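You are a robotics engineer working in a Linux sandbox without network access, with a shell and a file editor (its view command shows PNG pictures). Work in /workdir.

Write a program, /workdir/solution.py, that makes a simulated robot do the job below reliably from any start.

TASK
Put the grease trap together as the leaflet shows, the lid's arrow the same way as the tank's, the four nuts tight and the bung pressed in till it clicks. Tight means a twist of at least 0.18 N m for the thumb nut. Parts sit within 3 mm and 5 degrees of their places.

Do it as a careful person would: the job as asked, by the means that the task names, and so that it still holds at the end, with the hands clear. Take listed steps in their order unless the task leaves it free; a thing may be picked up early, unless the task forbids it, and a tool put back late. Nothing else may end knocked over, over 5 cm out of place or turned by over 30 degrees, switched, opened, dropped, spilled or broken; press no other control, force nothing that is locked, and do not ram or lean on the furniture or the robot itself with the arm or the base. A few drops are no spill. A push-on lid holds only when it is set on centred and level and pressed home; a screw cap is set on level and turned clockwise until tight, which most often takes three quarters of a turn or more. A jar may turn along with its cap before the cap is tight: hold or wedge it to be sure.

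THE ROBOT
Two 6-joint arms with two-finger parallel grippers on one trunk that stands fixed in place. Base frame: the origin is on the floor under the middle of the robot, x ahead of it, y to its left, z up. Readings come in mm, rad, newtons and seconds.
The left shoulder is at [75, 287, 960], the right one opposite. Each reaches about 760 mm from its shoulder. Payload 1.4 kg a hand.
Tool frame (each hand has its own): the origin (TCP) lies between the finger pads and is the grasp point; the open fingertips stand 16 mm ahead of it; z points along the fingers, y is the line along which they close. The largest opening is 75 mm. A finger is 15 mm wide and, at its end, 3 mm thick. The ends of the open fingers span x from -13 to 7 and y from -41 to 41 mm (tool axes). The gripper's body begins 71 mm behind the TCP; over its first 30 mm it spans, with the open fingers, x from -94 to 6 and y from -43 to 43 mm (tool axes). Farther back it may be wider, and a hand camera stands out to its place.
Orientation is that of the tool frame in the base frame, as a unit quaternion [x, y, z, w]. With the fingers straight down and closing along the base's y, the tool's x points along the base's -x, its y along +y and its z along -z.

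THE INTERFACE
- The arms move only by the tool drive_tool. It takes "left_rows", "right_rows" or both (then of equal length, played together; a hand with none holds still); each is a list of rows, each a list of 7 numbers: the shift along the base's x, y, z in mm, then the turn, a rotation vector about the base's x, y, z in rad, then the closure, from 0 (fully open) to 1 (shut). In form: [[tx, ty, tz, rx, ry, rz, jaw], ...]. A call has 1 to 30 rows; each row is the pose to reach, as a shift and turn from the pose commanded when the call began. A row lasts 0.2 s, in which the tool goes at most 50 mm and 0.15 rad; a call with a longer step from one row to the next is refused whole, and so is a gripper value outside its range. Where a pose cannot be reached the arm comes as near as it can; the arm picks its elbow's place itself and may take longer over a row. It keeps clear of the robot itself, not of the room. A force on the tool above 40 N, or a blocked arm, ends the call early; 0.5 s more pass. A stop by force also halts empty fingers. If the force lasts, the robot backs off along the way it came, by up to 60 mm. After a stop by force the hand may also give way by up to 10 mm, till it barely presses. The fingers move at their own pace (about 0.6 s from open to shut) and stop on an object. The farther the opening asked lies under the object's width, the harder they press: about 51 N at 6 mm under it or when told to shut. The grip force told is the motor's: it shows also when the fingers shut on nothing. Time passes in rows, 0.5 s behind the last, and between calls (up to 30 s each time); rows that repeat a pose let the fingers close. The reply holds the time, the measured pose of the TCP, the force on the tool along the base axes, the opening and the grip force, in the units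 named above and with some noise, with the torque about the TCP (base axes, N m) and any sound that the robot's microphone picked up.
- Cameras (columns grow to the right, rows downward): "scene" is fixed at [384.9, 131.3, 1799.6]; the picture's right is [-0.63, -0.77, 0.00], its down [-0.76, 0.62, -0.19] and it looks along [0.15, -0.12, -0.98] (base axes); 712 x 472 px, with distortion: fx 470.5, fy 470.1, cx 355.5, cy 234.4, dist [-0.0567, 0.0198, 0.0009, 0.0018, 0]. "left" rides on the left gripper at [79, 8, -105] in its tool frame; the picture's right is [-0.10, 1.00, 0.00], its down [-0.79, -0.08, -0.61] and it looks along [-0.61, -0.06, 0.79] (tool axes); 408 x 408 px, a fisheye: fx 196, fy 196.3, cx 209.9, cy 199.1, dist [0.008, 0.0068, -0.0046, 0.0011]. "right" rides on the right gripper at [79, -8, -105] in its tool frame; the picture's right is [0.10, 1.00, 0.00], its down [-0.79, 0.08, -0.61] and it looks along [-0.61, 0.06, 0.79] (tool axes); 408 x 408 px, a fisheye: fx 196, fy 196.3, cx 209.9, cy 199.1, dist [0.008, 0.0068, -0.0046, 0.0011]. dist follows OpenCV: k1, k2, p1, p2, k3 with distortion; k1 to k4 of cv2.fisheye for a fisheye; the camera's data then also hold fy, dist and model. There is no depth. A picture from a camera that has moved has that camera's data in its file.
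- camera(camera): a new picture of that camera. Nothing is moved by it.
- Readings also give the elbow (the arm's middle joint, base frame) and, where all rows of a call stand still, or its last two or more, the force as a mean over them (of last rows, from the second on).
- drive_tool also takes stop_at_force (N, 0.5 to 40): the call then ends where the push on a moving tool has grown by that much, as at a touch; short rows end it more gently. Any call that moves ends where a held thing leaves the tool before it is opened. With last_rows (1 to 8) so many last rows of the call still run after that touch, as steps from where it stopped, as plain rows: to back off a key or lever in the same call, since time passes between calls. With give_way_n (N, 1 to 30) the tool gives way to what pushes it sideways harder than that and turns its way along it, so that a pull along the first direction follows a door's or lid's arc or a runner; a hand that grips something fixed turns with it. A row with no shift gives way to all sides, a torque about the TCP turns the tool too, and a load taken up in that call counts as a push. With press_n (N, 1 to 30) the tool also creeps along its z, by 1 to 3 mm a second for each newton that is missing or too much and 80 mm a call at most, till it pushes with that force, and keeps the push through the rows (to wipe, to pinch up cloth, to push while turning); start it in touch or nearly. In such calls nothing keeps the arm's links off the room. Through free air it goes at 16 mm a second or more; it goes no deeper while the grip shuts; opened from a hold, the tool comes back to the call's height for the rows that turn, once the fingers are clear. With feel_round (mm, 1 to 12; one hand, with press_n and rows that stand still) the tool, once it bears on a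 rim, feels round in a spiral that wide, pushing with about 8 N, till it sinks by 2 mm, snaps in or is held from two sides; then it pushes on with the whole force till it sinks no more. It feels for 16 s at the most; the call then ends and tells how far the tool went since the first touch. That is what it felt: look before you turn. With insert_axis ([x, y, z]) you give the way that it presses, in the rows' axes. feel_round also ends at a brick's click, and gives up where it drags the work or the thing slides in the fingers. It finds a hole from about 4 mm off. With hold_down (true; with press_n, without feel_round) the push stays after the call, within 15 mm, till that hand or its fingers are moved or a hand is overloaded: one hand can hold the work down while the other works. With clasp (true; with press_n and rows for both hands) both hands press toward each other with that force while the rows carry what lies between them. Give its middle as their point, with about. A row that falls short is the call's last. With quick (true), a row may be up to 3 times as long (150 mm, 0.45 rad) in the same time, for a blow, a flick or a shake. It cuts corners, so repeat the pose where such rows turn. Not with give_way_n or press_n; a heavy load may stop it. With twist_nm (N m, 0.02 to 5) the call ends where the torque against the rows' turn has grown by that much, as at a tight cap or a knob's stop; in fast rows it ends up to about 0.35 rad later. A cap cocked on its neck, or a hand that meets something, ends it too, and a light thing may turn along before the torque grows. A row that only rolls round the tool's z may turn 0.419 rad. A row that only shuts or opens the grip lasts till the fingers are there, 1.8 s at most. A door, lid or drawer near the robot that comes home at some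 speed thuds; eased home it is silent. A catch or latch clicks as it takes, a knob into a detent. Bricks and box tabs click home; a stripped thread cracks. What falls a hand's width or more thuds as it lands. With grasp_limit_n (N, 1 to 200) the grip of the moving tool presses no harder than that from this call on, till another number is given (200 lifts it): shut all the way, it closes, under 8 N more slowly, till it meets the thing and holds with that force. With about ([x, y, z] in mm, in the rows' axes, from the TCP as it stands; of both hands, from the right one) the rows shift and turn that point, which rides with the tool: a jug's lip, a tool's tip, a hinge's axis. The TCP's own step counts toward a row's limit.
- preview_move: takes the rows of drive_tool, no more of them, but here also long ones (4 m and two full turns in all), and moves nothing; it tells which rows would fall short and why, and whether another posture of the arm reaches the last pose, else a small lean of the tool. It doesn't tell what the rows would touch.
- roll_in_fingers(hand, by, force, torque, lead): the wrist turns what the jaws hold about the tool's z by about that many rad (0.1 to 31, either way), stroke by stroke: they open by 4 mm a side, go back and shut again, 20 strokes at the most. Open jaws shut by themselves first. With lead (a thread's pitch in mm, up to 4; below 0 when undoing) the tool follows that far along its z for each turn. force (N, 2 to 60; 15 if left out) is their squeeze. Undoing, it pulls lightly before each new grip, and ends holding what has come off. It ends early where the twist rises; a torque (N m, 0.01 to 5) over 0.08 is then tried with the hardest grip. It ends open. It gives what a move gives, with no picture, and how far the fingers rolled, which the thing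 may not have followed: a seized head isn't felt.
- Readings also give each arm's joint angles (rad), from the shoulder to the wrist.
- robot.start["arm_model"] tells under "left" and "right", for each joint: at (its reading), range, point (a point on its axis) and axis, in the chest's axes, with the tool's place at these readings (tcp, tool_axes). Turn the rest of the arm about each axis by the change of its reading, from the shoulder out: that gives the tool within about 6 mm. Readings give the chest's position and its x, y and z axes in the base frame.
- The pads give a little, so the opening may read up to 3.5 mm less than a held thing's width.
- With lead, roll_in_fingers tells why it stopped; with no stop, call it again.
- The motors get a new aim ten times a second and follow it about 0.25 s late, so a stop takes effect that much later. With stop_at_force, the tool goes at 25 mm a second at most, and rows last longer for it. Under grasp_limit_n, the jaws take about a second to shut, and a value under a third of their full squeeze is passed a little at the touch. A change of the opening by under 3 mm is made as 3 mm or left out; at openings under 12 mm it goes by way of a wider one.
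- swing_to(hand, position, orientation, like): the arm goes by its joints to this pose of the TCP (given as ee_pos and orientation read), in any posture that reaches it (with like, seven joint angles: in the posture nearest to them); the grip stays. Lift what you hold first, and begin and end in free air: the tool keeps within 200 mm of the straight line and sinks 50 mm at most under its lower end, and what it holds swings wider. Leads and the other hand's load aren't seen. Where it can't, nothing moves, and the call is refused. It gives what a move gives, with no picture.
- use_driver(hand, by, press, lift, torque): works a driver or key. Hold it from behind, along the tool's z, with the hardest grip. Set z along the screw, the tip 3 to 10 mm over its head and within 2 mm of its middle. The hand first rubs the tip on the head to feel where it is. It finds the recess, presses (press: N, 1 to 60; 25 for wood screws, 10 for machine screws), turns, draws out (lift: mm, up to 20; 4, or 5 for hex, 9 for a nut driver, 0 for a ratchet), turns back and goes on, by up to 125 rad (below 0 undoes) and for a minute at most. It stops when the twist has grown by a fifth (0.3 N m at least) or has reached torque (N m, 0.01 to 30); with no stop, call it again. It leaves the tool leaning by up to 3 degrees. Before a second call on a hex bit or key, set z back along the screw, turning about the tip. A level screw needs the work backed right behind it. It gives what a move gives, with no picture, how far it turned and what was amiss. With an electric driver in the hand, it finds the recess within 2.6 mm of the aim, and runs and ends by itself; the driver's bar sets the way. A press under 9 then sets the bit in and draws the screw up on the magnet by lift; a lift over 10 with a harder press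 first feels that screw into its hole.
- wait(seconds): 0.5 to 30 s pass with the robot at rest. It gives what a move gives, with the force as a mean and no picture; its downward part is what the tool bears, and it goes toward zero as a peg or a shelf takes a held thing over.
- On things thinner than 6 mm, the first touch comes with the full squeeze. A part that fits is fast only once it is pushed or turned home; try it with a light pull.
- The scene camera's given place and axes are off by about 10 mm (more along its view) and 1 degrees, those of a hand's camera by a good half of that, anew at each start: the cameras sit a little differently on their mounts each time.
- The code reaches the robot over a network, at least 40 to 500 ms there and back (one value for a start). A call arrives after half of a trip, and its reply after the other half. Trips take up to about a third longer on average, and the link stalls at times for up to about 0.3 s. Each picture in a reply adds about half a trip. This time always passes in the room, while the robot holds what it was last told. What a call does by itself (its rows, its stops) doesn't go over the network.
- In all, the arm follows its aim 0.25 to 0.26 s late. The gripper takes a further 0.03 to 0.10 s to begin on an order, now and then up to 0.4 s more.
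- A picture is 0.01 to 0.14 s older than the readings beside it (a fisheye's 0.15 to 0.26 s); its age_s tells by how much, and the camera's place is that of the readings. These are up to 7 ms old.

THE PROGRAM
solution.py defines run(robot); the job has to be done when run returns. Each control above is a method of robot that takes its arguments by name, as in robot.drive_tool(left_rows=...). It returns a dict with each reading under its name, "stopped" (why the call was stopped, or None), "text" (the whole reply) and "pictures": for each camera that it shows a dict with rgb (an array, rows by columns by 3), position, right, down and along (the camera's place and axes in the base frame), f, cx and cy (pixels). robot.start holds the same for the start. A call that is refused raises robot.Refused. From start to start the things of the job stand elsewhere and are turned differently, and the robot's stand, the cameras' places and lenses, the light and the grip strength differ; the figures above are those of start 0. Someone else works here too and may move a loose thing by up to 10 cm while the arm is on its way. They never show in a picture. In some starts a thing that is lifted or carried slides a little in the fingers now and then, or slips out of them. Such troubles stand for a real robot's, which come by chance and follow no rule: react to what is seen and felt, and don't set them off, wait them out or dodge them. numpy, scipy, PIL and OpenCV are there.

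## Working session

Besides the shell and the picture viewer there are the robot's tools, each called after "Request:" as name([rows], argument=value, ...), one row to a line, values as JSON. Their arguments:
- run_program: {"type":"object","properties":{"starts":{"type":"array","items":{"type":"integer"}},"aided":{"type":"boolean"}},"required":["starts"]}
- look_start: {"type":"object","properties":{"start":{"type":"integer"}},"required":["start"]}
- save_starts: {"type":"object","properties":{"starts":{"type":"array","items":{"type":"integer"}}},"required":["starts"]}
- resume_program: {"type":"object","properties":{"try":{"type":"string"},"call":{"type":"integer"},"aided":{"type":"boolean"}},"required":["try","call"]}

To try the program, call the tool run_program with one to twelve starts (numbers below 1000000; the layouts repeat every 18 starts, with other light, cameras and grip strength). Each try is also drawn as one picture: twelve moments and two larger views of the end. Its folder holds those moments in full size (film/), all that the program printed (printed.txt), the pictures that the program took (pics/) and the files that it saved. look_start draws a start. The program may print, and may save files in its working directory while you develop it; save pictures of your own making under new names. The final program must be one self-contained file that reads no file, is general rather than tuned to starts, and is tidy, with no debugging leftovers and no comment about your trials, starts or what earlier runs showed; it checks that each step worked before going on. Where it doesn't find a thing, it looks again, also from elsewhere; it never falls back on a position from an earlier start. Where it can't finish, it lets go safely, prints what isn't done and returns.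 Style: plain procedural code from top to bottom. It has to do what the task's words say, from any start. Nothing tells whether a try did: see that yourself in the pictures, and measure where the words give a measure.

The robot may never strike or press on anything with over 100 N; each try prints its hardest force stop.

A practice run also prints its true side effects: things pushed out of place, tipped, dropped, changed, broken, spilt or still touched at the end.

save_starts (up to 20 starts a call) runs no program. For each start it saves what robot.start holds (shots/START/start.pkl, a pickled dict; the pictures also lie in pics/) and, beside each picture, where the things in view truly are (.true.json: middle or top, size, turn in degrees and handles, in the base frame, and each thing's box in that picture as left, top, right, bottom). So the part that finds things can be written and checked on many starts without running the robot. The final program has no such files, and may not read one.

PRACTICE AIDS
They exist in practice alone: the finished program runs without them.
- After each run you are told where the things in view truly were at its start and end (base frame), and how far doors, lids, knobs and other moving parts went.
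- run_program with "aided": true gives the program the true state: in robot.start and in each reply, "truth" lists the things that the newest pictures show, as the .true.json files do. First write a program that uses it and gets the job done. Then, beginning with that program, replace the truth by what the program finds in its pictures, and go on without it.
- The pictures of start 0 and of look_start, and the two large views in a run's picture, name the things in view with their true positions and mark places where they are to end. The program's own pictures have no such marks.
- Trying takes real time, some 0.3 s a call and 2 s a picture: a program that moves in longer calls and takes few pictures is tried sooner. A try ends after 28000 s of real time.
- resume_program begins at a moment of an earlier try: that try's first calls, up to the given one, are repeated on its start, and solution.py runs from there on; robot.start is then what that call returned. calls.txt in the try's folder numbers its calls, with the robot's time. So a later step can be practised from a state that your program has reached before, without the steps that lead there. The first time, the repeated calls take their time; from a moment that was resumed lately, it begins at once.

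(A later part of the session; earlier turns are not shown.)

View /workdir/v/a.png

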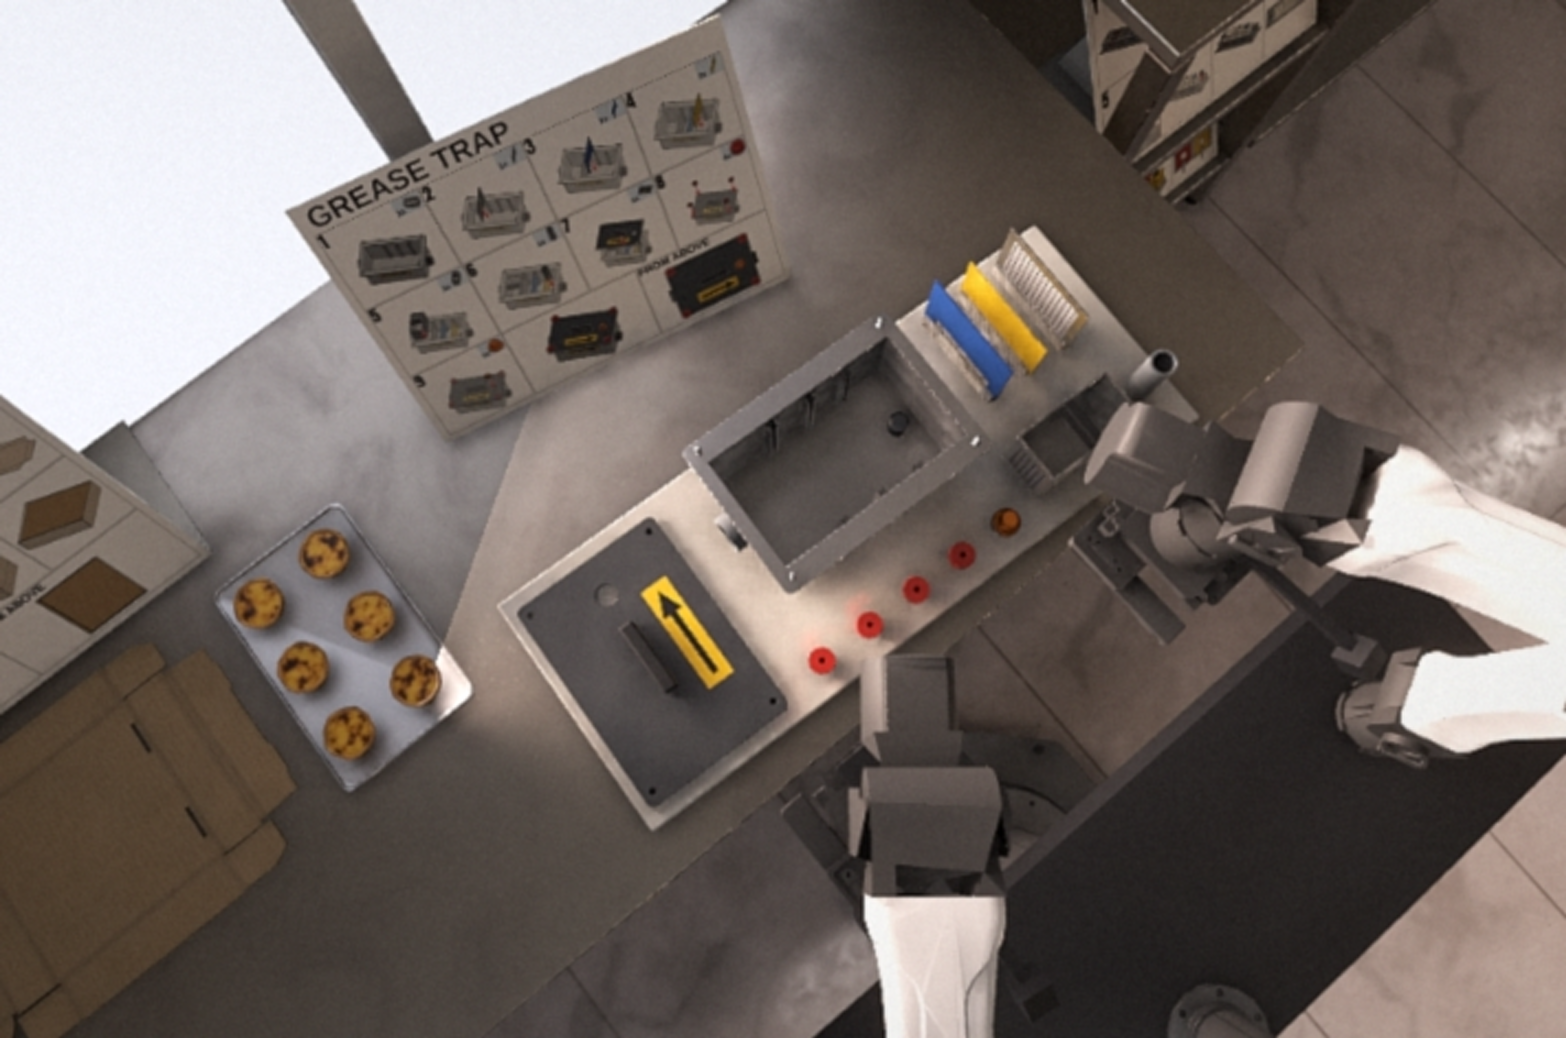

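View /workdir/v/b.png

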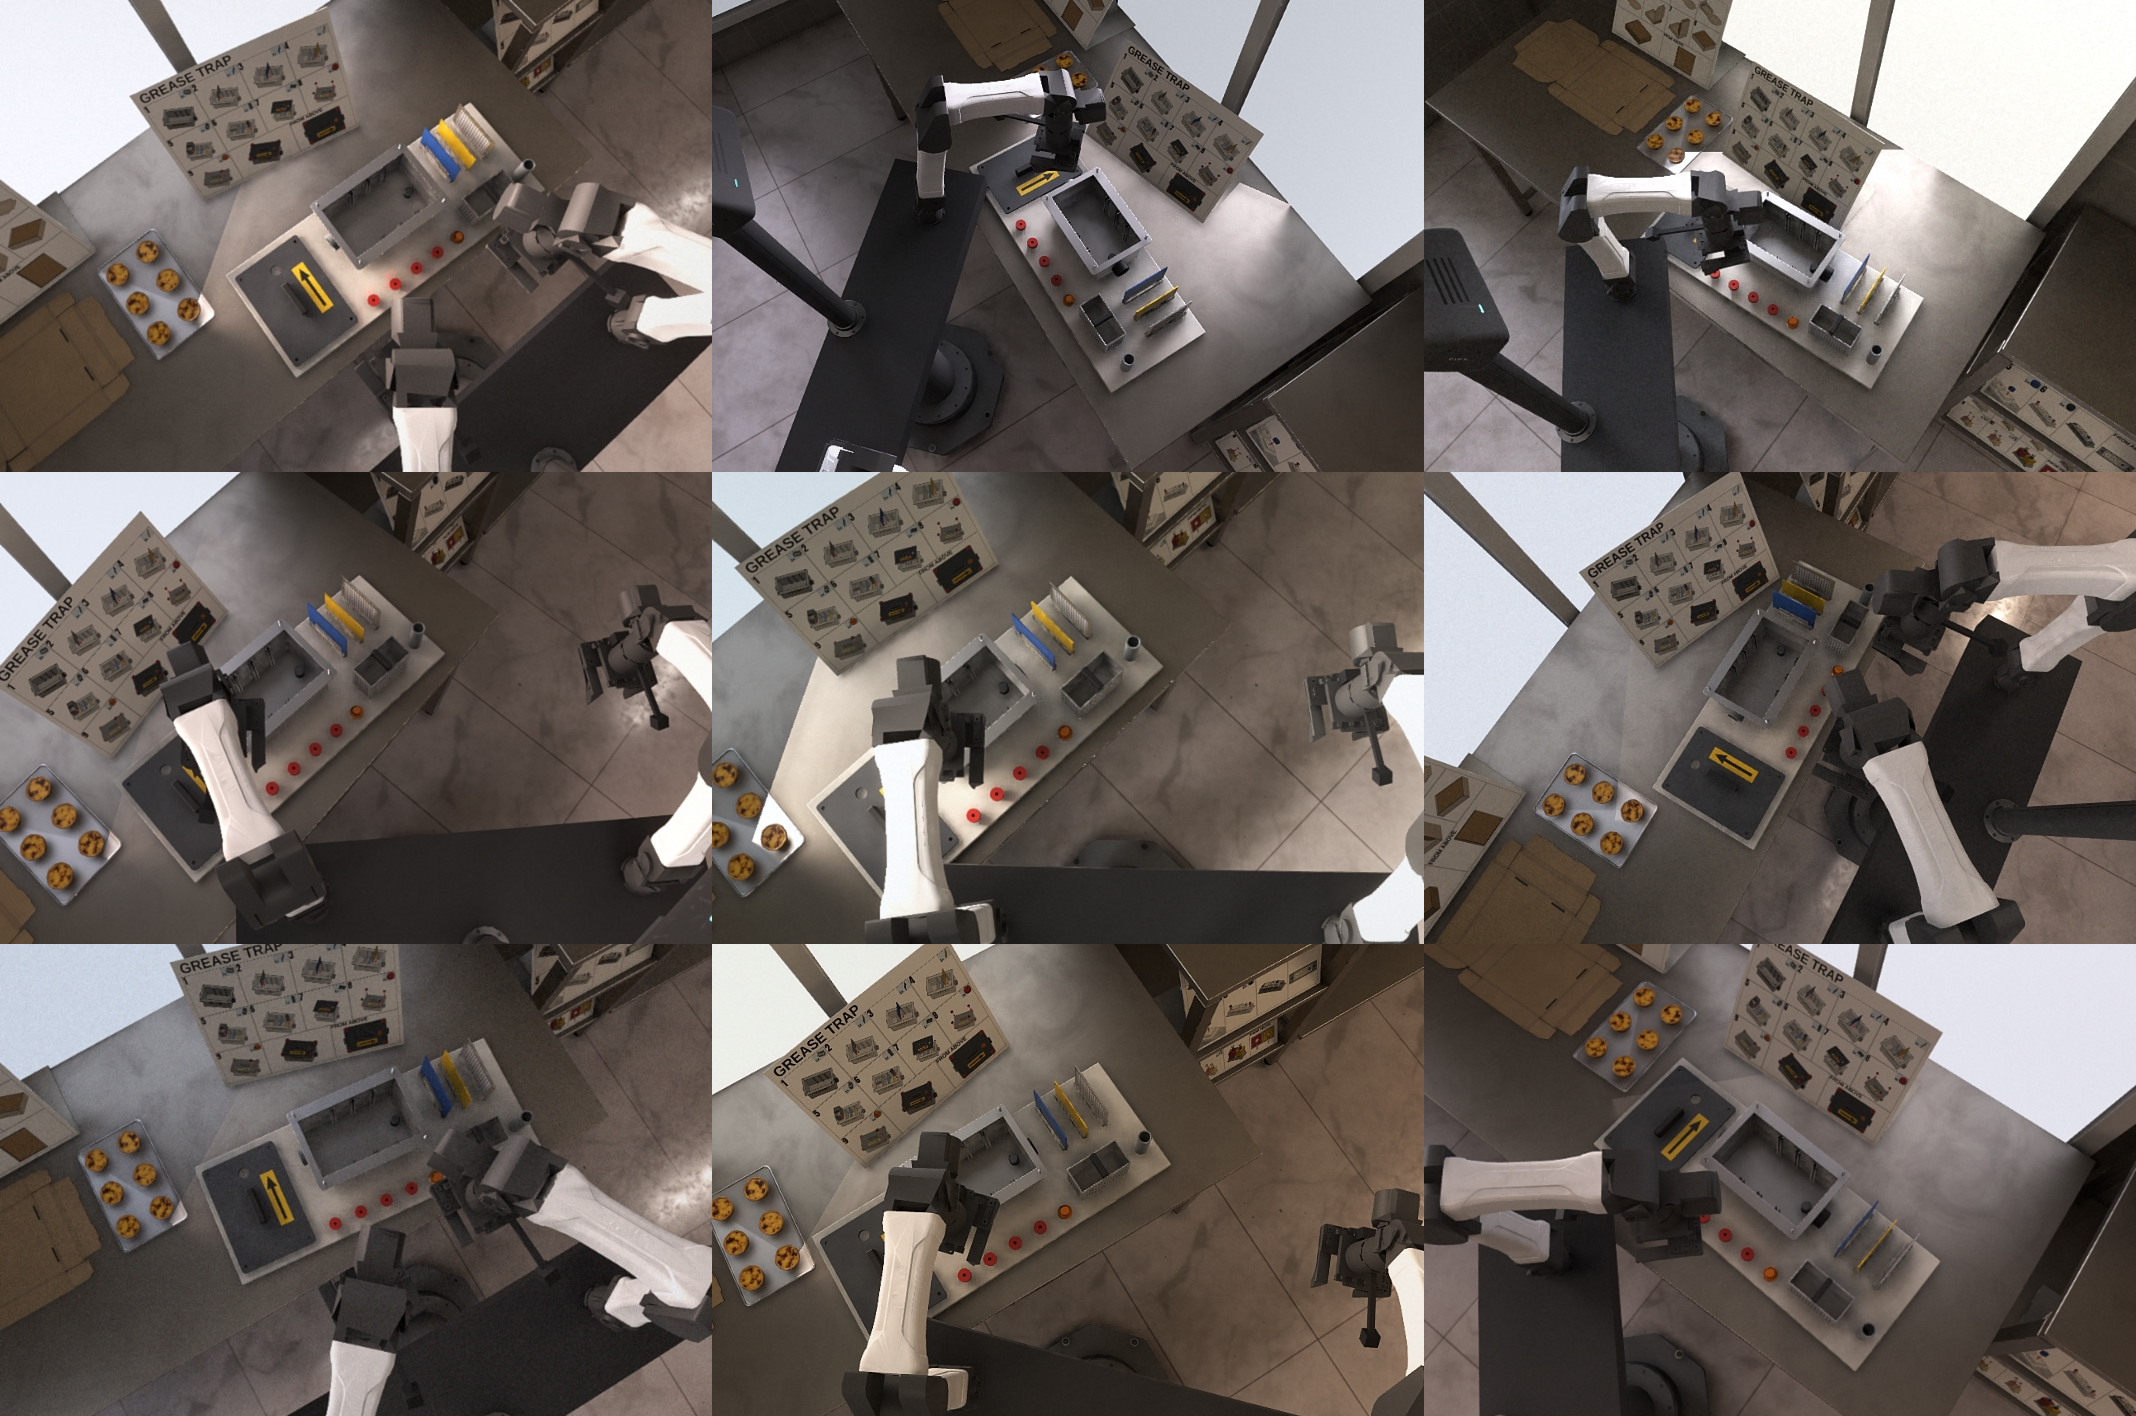

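View /workdir/v/c.png

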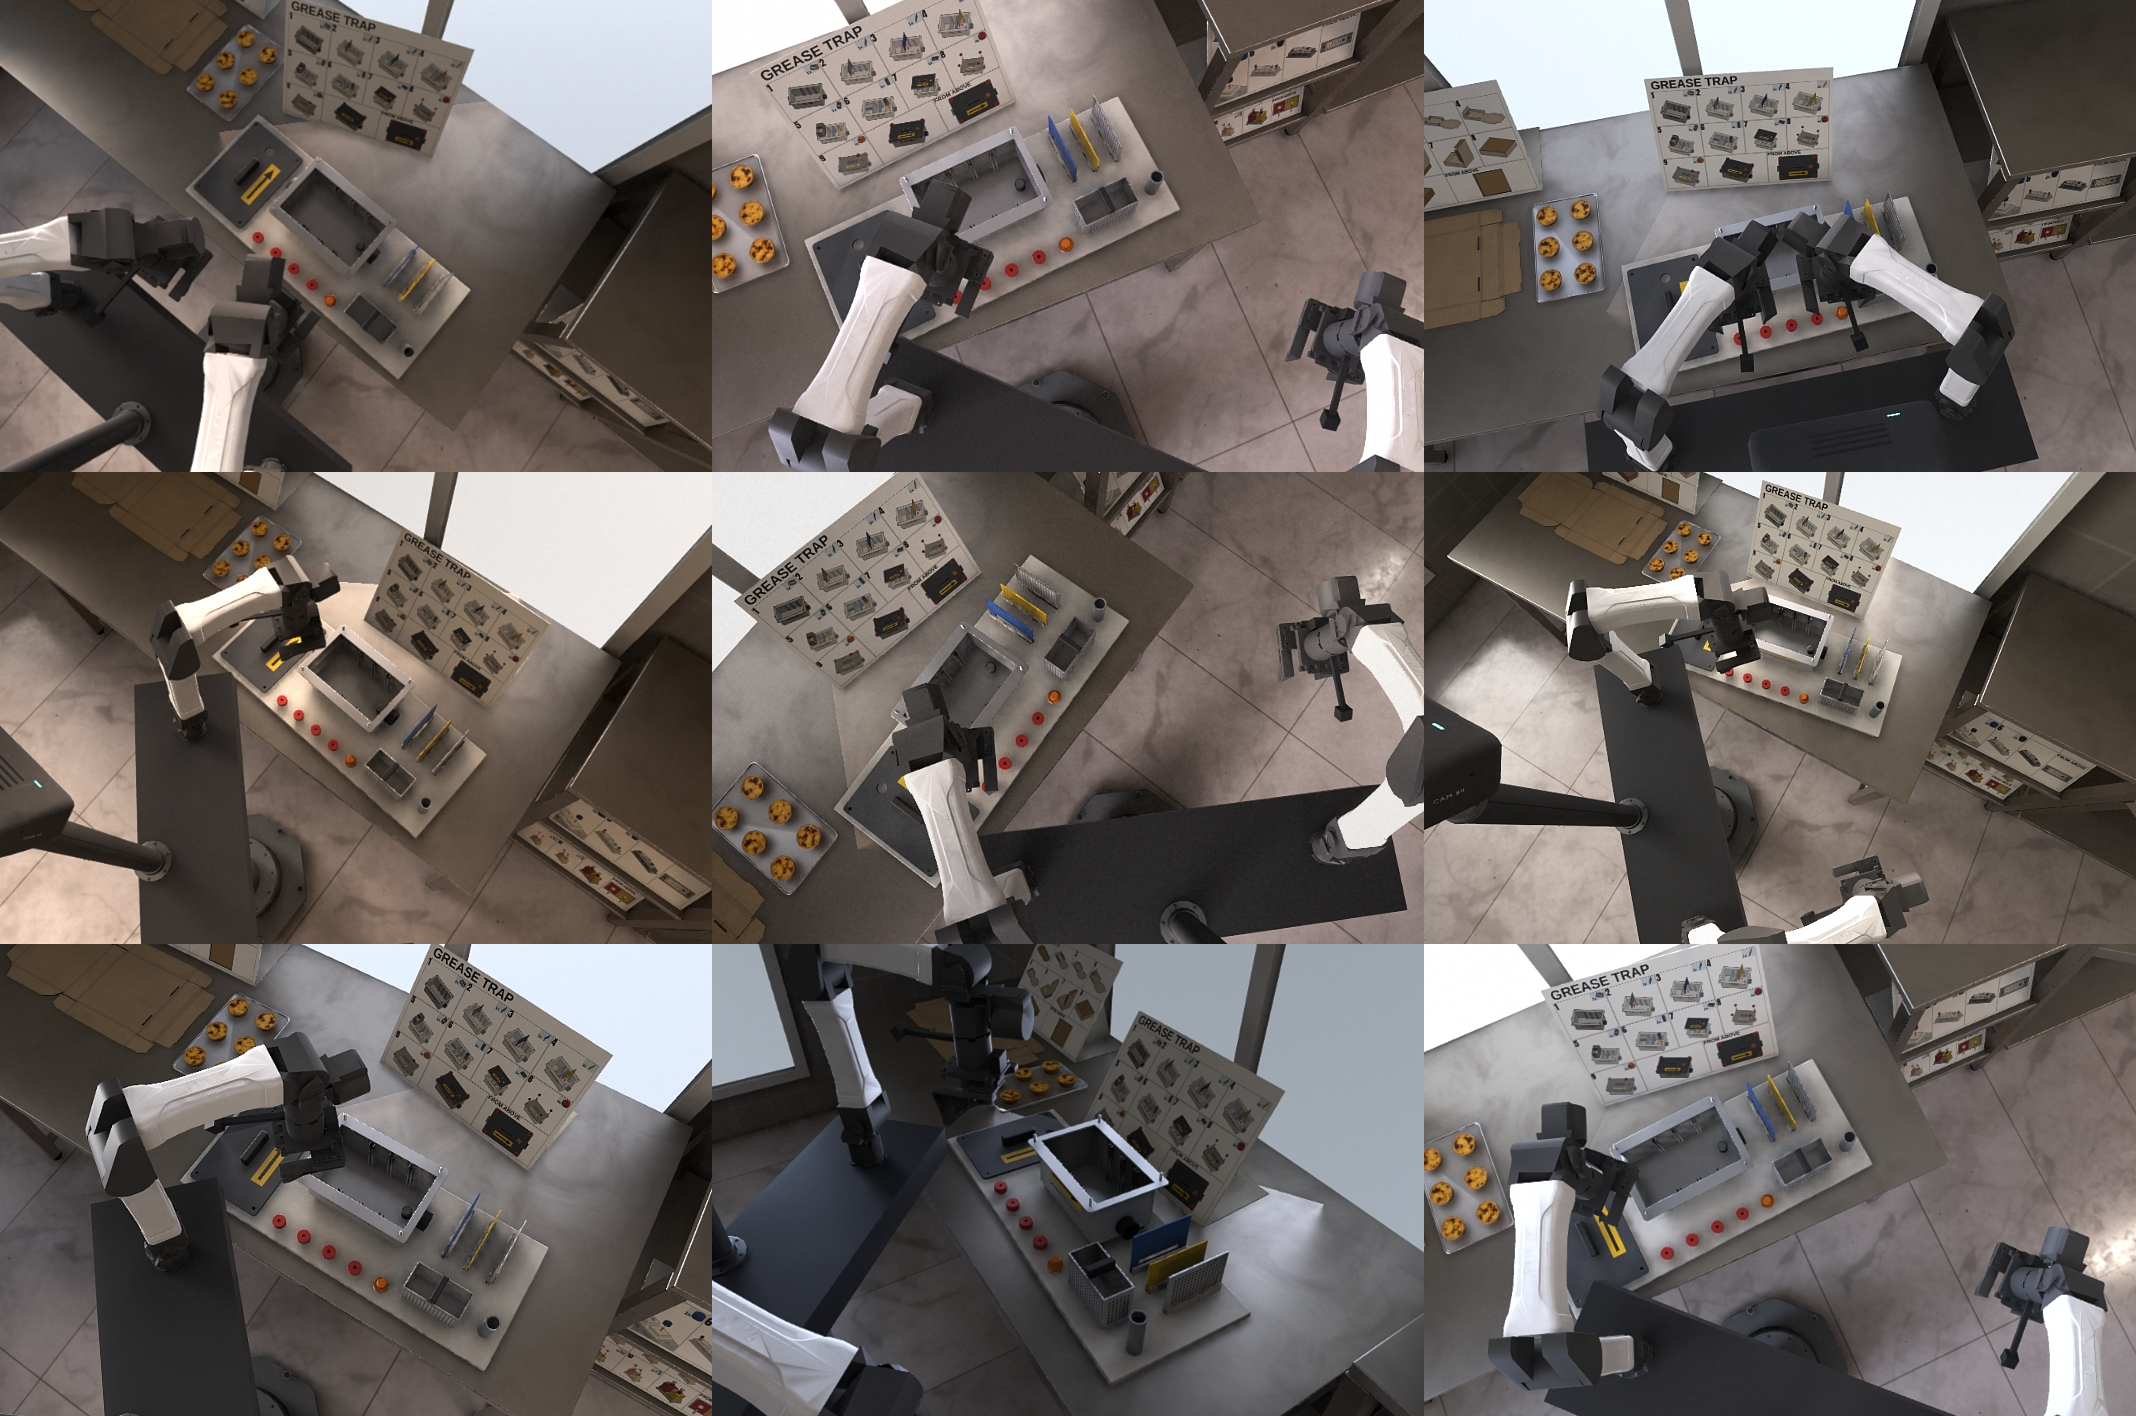

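```bash
cd /workdir; python3 -c "
import json,numpy as np,pickle
for i in range(18):
    T={}
    for c in ('scene','left','right'):
        t=json.load(open(f'/workdir/shots/{i}/pics/000_{c}.true.json'))['things']
        for x in t: T[(x['name'],tuple(x['centre']))]=x
    t=list(T.values())
    b=[x for x in t if x['name']=='white parts board'][0]
    a=np.radians(b['yaw']);R=np.array([[np.cos(a),np.sin(a)],[-np.sin(a),np.cos(a)]])
    s=pickle.load(open(f'shots/{i}/start.pkl','rb'))
    print(i,b['centre'],b['yaw'],'L',s['left_ee_pos'],'R',s['right_ee_pos'],'cam',s['pictures']['scene']['position'],s['pictures']['scene']['f'], s['pictures']['scene']['rgb'].shape,s['pictures']['left']['rgb'].shape,s['pictures']['left']['f'],s['chest position'])
    print('    ',' | '.join('%s %s %d'%(x['name'].split()[-1],np.round(R@(np.array(x['centre'][:2])-b['centre'][:2])).astype(int),x['yaw']-b['yaw']) for x in t if x is not b))
"
```

```text
0 [523.0, -78.0, 754.0] -93.0 L [256.8, 95.9, 1014.0] R [277.5, -185.0, 1012.9] cam [ 384.9  131.3 1799.6] 470.5 (472, 712, 3) (408, 408, 3) 196.0 [0.0, -0.1, 959.9]
     tank [ 0 42] 0 | screen [290  68] 0 | baffle [190  67] 0 | weir [240  68] 0 | strainer [216 -74] 90 | pipe [326 -73] 0 | lid [-261   -3] 90 | nut [-124 -107] 0 | nut [ -64 -105] 0 | nut [  -3 -105] 0 | nut [  57 -105] 0 | bung [ 117 -104] 0
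1 [433.0, 344.0, 754.0] -46.0 L [312.2, 436.4, 1014.0] R [396.9, -303.1, 883.4] cam [ 532.3 -256.1 2191.6] 595.5 (472, 712, 3) (408, 408, 3) 196.0 [0.0, 0.1, 959.9]
     tank [ 0 42] 0 | screen [290  67] 0 | baffle [190  67] 0 | weir [240  67] 0 | strainer [216 -75] 90 | pipe [325 -74] 0 | lid [-262   -2] 90 | nut [-125 -106] 0 | nut [ -65 -106] 0 | nut [  -5 -105] 0 | nut [  56 -105] 0 | bung [ 116 -105] 0 | leaflet [-114  347] 16 | tart [-447  108] -122
2 [442.0, 351.0, 754.0] -41.0 L [270.7, 287.7, 1012.5] R [399.1, -303.7, 884.4] cam [ 337.1 -277.1 2172.9] 595.5 (472, 712, 3) (408, 408, 3) 196.0 [0.1, 0.1, 960.1]
     tank [ 1 42] 0 | screen [291  63] 0 | baffle [190  65] 0 | weir [241  64] 0 | strainer [215 -77] 90 | pipe [326 -77] 0 | lid [-261    2] 90 | nut [-125 -105] 0 | nut [ -65 -105] 0 | nut [  -5 -105] 0 | nut [  55 -106] 0 | bung [ 115 -106] 0
3 [447.0, 343.0, 754.0] -51.0 L [277.9, 407.3, 1013.3] R [396.7, -303.8, 883.4] cam [  77.8  231.7 1889.6] 554.7 (472, 712, 3) (408, 408, 3) 196.0 [0.1, 0.0, 960.1]
     tank [ 0 43] 0 | screen [289  68] 0 | baffle [190  68] 0 | weir [240  69] 0 | strainer [216 -73] 90 | pipe [326 -72] 0 | lid [-261   -2] 90 | nut [-124 -105] 0 | nut [ -64 -105] 0 | nut [  -4 -105] 0 | nut [  56 -104] 0 | bung [ 115 -104] 0 | tart [-465   59] -117 | leaflet [-156  323] 14
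4 [415.0, 333.0, 754.0] -46.0 L [287.9, 349.7, 1013.2] R [396.9, -303.0, 883.7] cam [ 190.2  153.8 1922.1] 581.9 (472, 712, 3) (408, 408, 3) 196.0 [0.1, -0.2, 960.0]
     tank [ 1 42] 0 | screen [290  67] 0 | baffle [190  67] 0 | weir [240  67] 0 | strainer [215 -74] 90 | pipe [325 -74] 0 | lid [-262    0] 90 | nut [-125 -105] 0 | nut [ -65 -104] 0 | nut [  -5 -104] 0 | nut [  55 -104] 0 | bung [ 116 -105] 0
5 [519.0, -44.0, 754.0] -90.0 L [262.3, 72.1, 1014.6] R [284.8, -169.9, 1014.3] cam [ 352.7  225.7 1738. ] 408.5 (472, 712, 3) (408, 408, 3) 196.0 [-0.1, -0.2, 960.1]
     tank [ 0 42] 0 | screen [290  66] 0 | baffle [190  66] 0 | weir [240  66] 0 | strainer [215 -75] 90 | pipe [325 -75] 0 | lid [-262    0] 90 | nut [-125 -105] 0 | nut [ -65 -105] 0 | nut [  -5 -105] 0 | nut [  55 -105] 0 | bung [ 115 -105] 0
6 [542.0, -63.0, 754.0] -95.0 L [264.2, 63.6, 1014.9] R [305.6, -134.5, 1013.9] cam [ 377.    44.7 1768.9] 470.0 (472, 712, 3) (408, 408, 3) 196.0 [-0.0, -0.3, 960.1]
     tank [ 0 42] 0 | screen [290  67] 0 | baffle [190  67] 0 | weir [240  67] 0 | strainer [215 -75] 90 | pipe [326 -74] 0 | lid [-262   -1] 90 | nut [-124 -105] 0 | nut [ -64 -105] 0 | nut [  -4 -105] 0 | nut [  55 -105] 0 | bung [ 116 -104] 0
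7 [422.0, 364.0, 754.0] -43.0 L [280.6, 357.2, 1012.9] R [398.0, -303.7, 883.5] cam [ 235.5  135.8 1935.9] 582.1 (472, 712, 3) (408, 408, 3) 196.0 [0.0, -0.0, 959.9]
     tank [ 0 42] 0 | screen [290  66] 0 | baffle [190  66] 0 | weir [240  67] 0 | strainer [215 -75] 90 | pipe [325 -74] 0 | lid [-262    0] 90 | nut [-125 -105] 0 | nut [ -65 -105] 0 | nut [  -5 -105] 0 | nut [  55 -105] 0 | bung [ 115 -104] 0
8 [459.0, 385.0, 754.0] -50.0 L [266.3, 286.8, 1012.7] R [398.1, -302.5, 883.8] cam [ 413.5   37.8 1929.1] 595.5 (472, 712, 3) (408, 408, 3) 196.0 [-0.2, 0.2, 960.1]
     tank [ 0 42] 0 | screen [290  69] 0 | baffle [190  68] 0 | weir [240  68] 0 | strainer [216 -73] 90 | pipe [326 -72] 0 | lid [-262   -2] 90 | nut [-124 -106] 0 | nut [ -64 -106] 0 | nut [  -4 -105] 0 | nut [  56 -104] 0 | bung [ 116 -104] 0
9 [527.0, -59.0, 754.0] -93.0 L [262.7, 74.5, 1014.7] R [305.6, -133.5, 1013.5] cam [ 451.3 -231.5 1768.6] 412.5 (472, 712, 3) (408, 408, 3) 196.0 [-0.2, -0.0, 960.1]
     tank [ 0 42] 0 | screen [290  67] 0 | baffle [190  67] 0 | weir [240  67] 0 | strainer [215 -74] 90 | pipe [325 -74] 0 | lid [-261    0] 90 | nut [-125 -105] 0 | nut [ -65 -105] 0 | nut [  -5 -104] 0 | nut [  56 -104] 0 | bung [ 116 -104] 0
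10 [435.0, 337.0, 754.0] -41.0 L [242.7, 310.1, 1012.8] R [397.9, -301.3, 883.6] cam [ 233.7   98.4 1905.1] 595.5 (472, 712, 3) (408, 408, 3) 196.0 [0.1, 0.1, 960.1]
     tank [-1 42] 0 | screen [290  68] 0 | baffle [190  67] 0 | weir [239  68] 0 | strainer [215 -74] 90 | pipe [325 -72] 0 | lid [-262   -2] 90 | nut [-124 -105] 0 | nut [ -65 -105] 0 | nut [  -4 -105] 0 | nut [  55 -105] 0 | bung [ 116 -105] 0
11 [403.0, -18.0, 754.0] -87.0 L [259.7, 84.5, 1014.0] R [257.5, -95.9, 1013.5] cam [-8.0000e-01  5.1000e+01  2.0857e+03] 595.5 (472, 712, 3) (408, 408, 3) 196.0 [0.1, 0.2, 959.9]
     tank [-1 42] 0 | screen [289  68] 0 | baffle [190  67] 0 | weir [240  68] 0 | strainer [215 -73] 90 | pipe [325 -73] 0 | lid [-262   -1] 90 | nut [-125 -106] 0 | nut [ -65 -105] 0 | nut [  -4 -105] 0 | nut [  56 -104] 0 | bung [ 116 -104] 0
12 [434.0, 346.0, 754.0] -50.0 L [300.9, 423.1, 1013.6] R [397.5, -303.3, 883.8] cam [ 396.1 -175.4 2215.4] 595.5 (472, 712, 3) (408, 408, 3) 196.0 [-0.1, 0.0, 960.0]
     tank [ 0 42] 0 | screen [290  66] 0 | baffle [189  66] 0 | weir [239  66] 0 | strainer [215 -76] 90 | pipe [325 -75] 0 | lid [-262    1] 90 | nut [-126 -105] 0 | nut [ -65 -104] 0 | nut [  -6 -105] 0 | nut [  55 -105] 0 | bung [ 114 -105] 0 | tart [-453   75] -118
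13 [423.0, 343.0, 754.0] -43.0 L [241.0, 359.0, 1013.1] R [391.9, -302.8, 884.3] cam [ 195.7  199.2 1923.6] 543.2 (472, 712, 3) (408, 408, 3) 196.0 [-0.0, 0.2, 960.1]
     tank [ 0 42] 0 | screen [290  68] 0 | baffle [190  68] 0 | weir [239  67] 0 | strainer [216 -73] 90 | pipe [326 -72] 0 | lid [-262   -2] 90 | nut [-124 -106] 0 | nut [ -65 -105] 0 | nut [  -4 -105] 0 | nut [  56 -105] 0 | bung [ 116 -104] 0
14 [447.0, 360.0, 754.0] -37.0 L [269.4, 289.8, 1012.5] R [396.9, -303.3, 883.8] cam [ 286.1 -137.7 1861.7] 389.3 (472, 712, 3) (408, 408, 3) 196.0 [-0.1, -0.1, 959.9]
     tank [ 0 41] 0 | screen [289  68] 0 | baffle [189  66] 0 | weir [239  68] 0 | strainer [216 -74] 90 | pipe [325 -73] 0 | lid [-262   -2] 90 | nut [-124 -106] 0 | nut [ -64 -106] 0 | nut [  -4 -106] 0 | nut [  56 -106] 0 | bung [ 115 -105] 0
15 [421.0, 336.0, 754.0] -46.0 L [296.4, 366.8, 1013.6] R [396.7, -297.4, 884.0] cam [ 307.4  -81.6 1888.5] 595.5 (472, 712, 3) (408, 408, 3) 196.0 [-0.0, 0.0, 960.0]
     tank [ 0 42] 0 | screen [290  66] 0 | baffle [190  66] 0 | weir [241  66] 0 | strainer [216 -75] 90 | pipe [326 -74] 0 | lid [-262    0] 90 | nut [-124 -105] 0 | nut [ -65 -106] 0 | nut [  -5 -105] 0 | nut [  56 -105] 0 | bung [ 116 -105] 0
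16 [458.0, 363.0, 754.0] -48.0 L [263.5, 292.4, 1012.6] R [397.5, -303.9, 883.6] cam [ 633.3 -490.7 1555.1] 595.5 (472, 712, 3) (408, 408, 3) 196.0 [-0.0, -0.2, 960.0]
     tank [ 0 42] 0 | screen [290  68] 0 | baffle [190  67] 0 | weir [239  67] 0 | strainer [215 -74] 90 | pipe [325 -74] 0 | lid [-262   -2] 90 | nut [-125 -106] 0 | nut [ -65 -106] 0 | nut [  -4 -105] 0 | nut [  55 -105] 0 | bung [ 116 -104] 0
17 [422.0, 333.0, 754.0] -42.0 L [283.2, 429.0, 1013.9] R [395.2, -301.2, 883.2] cam [ 293.7  100.3 1915.9] 544.4 (472, 712, 3) (408, 408, 3) 196.0 [0.0, 0.0, 960.0]
     tank [-1 43] 0 | screen [289  68] 0 | baffle [190  67] 0 | weir [239  67] 0 | strainer [216 -74] 90 | pipe [325 -73] 0 | lid [-262   -2] 90 | nut [-124 -105] 0 | nut [ -65 -106] 0 | nut [  -5 -105] 0 | nut [  55 -105] 0 | bung [ 116 -104] 0 | tart [-438  155] -126
```

Request:
look_start(start=16)

```text
time_s: 0.0
left_ee_pos: [263.5, 292.4, 1012.6]
left_orientation: [0.001, 1.0, -0.004, -0.001]
left_contact_force: [-0.7, 0.6, 0.8]
left_wrist_torque: [0.0, 0.04, 0.0]
left_opening: 74.9
left_finger_force: 0.0
left_joint angles: [0.026, -0.086, 0.0, 1.778, 1.45, 1.562, 0.024]
left_elbow: [57.0, 300.2, 1223.0]
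right_ee_pos: [397.5, -303.9, 883.6]
right_orientation: [-0.001, 1.0, -0.005, 0.002]
right_contact_force: [0.4, 0.1, 0.4]
right_wrist_torque: [-0.04, -0.01, 0.02]
right_opening: 74.9
right_finger_force: 0.0
right_joint angles: [-0.005, 0.468, 0.0, 1.632, 1.038, 1.581, -0.007]
right_elbow: [199.0, -301.0, 1196.0]
chest position: [-0.0, -0.2, 960.0]
chest axes: [[1.0, 0.0, 0.0], [0.0, 1.0, 0.0], [0.0, 0.0, 1.0]]
pictures: runs/002_start16/pics/000_scene.png, runs/002_start16/pics/000_right.png, runs/002_start16/pics/000_left.png
```

View /workdir/runs/002_start16/pics/000_scene.png

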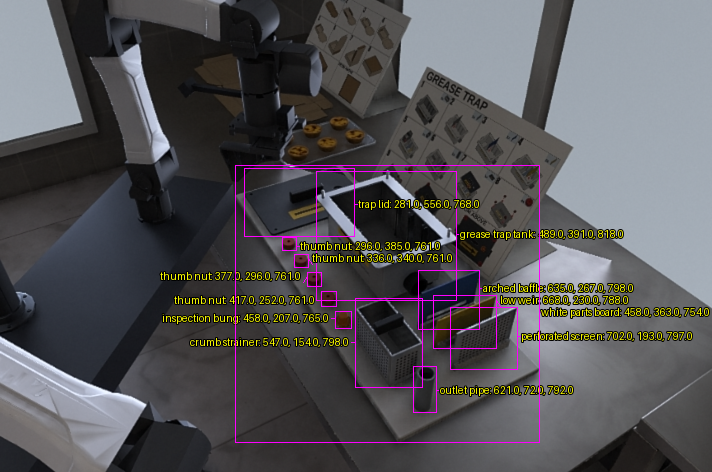

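```bash
cd /workdir; python3 -c "
import cv2,numpy as np
im=cv2.imread('shots/16/pics/000_scene.png')[50:430,220:600]
im=(255*(im/255.)**0.6).astype(np.uint8)
cv2.imwrite('v/a.png',cv2.resize(im,None,fx=3.5,fy=3.5,interpolation=cv2.INTER_CUBIC))
ims=[cv2.imread(f'shots/{i}/pics/000_{c}.png') for i,c in ((0,'left'),(0,'right'),(1,'left'),(11,'left'),(11,'right'),(12,'left'))]
im=np.vstack([np.hstack(ims[i:i+3]) for i in (0,3)])
cv2.imwrite('v/b.png',cv2.resize(im,None,fx=1.6,fy=1.6,interpolation=cv2.INTER_CUBIC))
"
```

```text
(no output)
```

View /workdir/v/a.png

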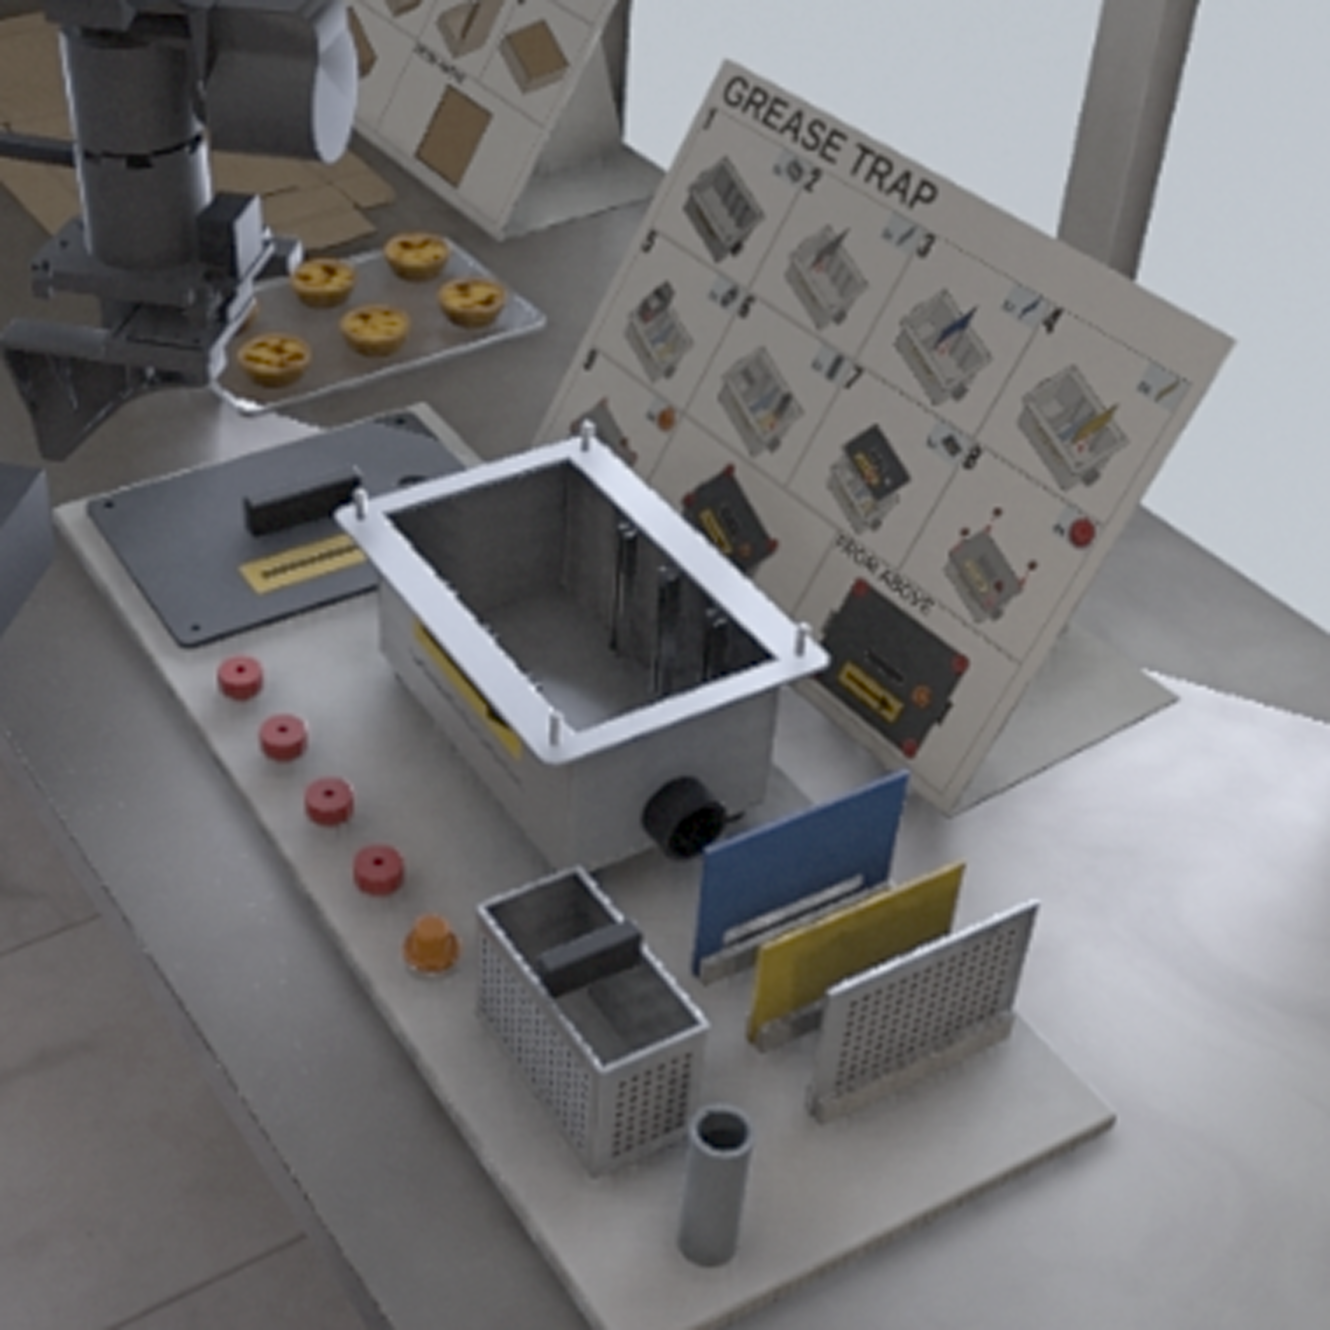

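View /workdir/v/b.png

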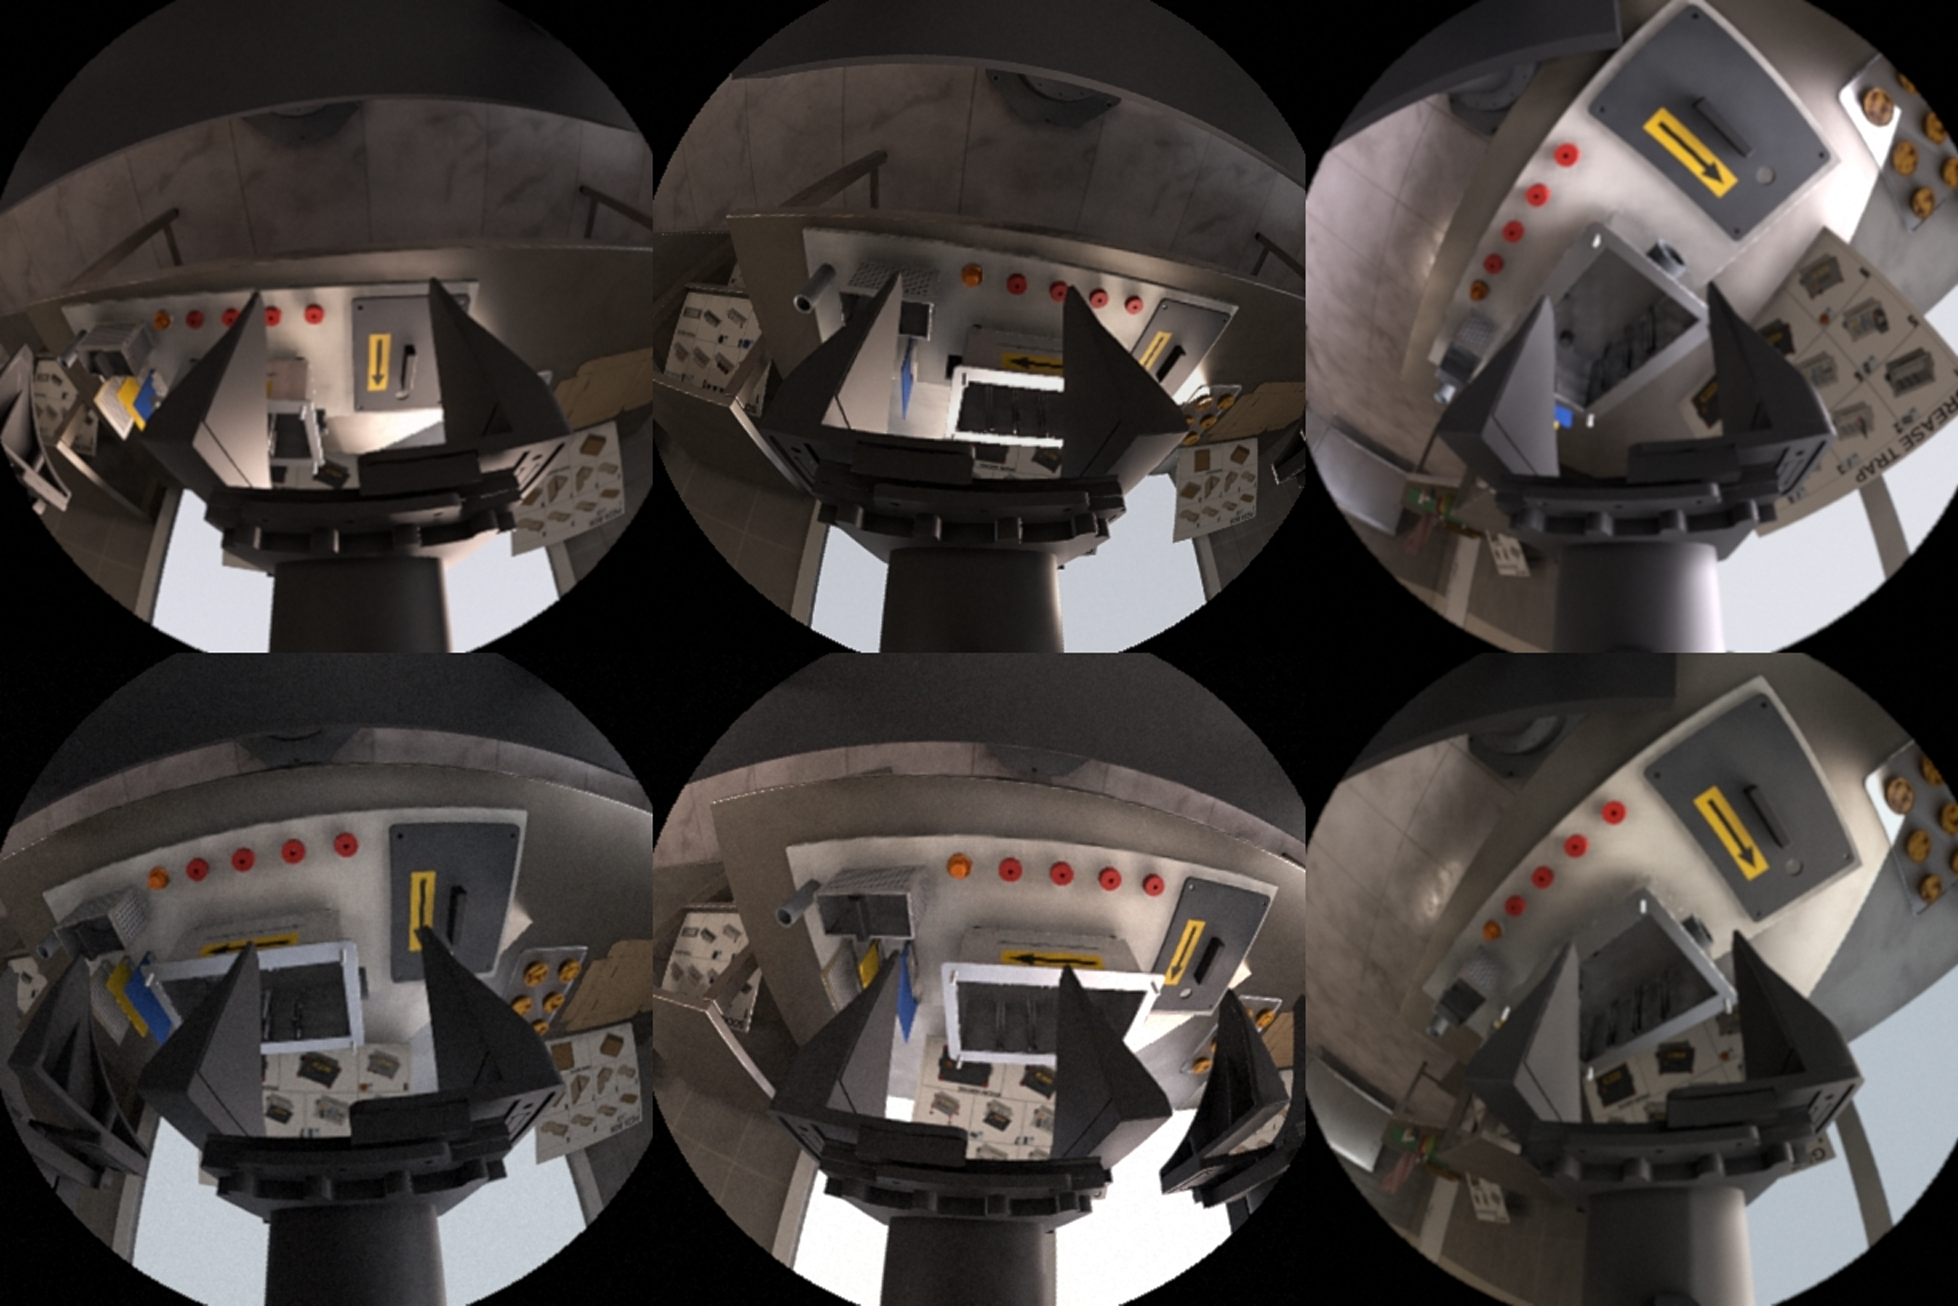

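```bash
cd /workdir; cat > kin.py <<'EOF'
import numpy as np, pickle
from scipy.spatial.transform import Rotation as Rot
def fk(m,q):
    R=np.eye(3);t=np.zeros(3);pts=[];axs=[]
    for i in range(7):
        a=np.array(m['axis'][i],float)
        if not a.any(): continue
        a/=np.linalg.norm(a);p=np.array(m['point'][i])
        pts.append(R@p+t);axs.append(R@a)
        Ri=Rot.from_rotvec(a*(q[i]-m['at'][i])).as_matrix()
        t=t+R@(p-Ri@p);R=R@Ri
    return R@np.array(m['tcp'])+t,R@np.array(m['tool_axes']).T,np.array(pts),np.array(axs)
if __name__=='__main__':
    np.set_printoptions(precision=3,suppress=True)
    for s in (0,1,11):
      st=pickle.load(open(f'shots/{s}/start.pkl','rb'))
      for h in ('left','right'):
        m=st['arm_model'][h]
        p,R,pts,axs=fk(m,[0,0,0,np.pi/2,np.pi/2,np.pi/2,0])
        print(s,h,p,R.ravel());print(np.c_[pts,axs])
EOF
python3 kin.py | head -32
```

```text
0 left [280.976 299.964  83.647] [-1.  0. -0.  0.  1. -0.  0. -0. -1.]
[[ 60.    300.    -40.9     0.      0.     -1.   ]
 [ 80.001 299.99    0.      0.      1.      0.   ]
 [ 79.995 299.985 263.949   0.      1.      0.   ]
 [325.062 299.933 323.945   0.      1.      0.   ]
 [364.509 299.988 249.982   1.     -0.     -0.   ]
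 [324.999 300.001 214.642   0.      0.      1.   ]]
0 right [ 281.051 -299.958   83.653] [-1.  0. -0.  0.  1. -0.  0. -0. -1.]
[[  60.    -300.     -40.9      0.       0.       1.   ]
 [  79.972 -299.964    0.       0.       1.       0.   ]
 [  79.959 -300.007  264.034    0.       1.      -0.   ]
 [ 324.998 -299.938  323.987    0.       1.       0.   ]
 [ 364.534 -300.022  249.98    -1.       0.       0.   ]
 [ 324.966 -299.992  214.685   -0.      -0.      -1.   ]]
1 left [281.015 299.965  83.684] [-1.  0. -0.  0.  1. -0.  0. -0. -1.]
[[ 60.    300.    -40.9     0.      0.     -1.   ]
 [ 80.003 300.016   0.      0.      1.      0.   ]
 [ 79.935 299.942 263.989   0.      1.      0.   ]
 [325.008 299.904 323.984   0.      1.      0.   ]
 [364.496 300.018 250.004   1.     -0.     -0.   ]
 [324.942 300.028 214.682   0.      0.      1.   ]]
1 right [ 280.992 -299.981   83.699] [-1. -0. -0. -0.  1.  0.  0.  0. -1.]
[[  60.    -300.     -40.9      0.       0.       1.   ]
 [  80.    -300.006    0.      -0.       1.       0.   ]
 [  79.994 -299.946  264.037   -0.       1.      -0.   ]
 [ 325.031 -300.008  323.997   -0.       1.       0.   ]
 [ 364.518 -300.022  249.99    -1.      -0.       0.   ]
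 [ 325.012 -299.98   214.696   -0.       0.      -1.   ]]
11 left [281.002 299.971  83.658] [-1.  0.  0.  0.  1. -0. -0. -0. -1.]
[[ 60.    300.    -40.9     0.      0.     -1.   ]
 [ 79.981 299.955   0.      0.      1.      0.   ]
 [ 79.977 299.993 264.026   0.      1.      0.   ]
```

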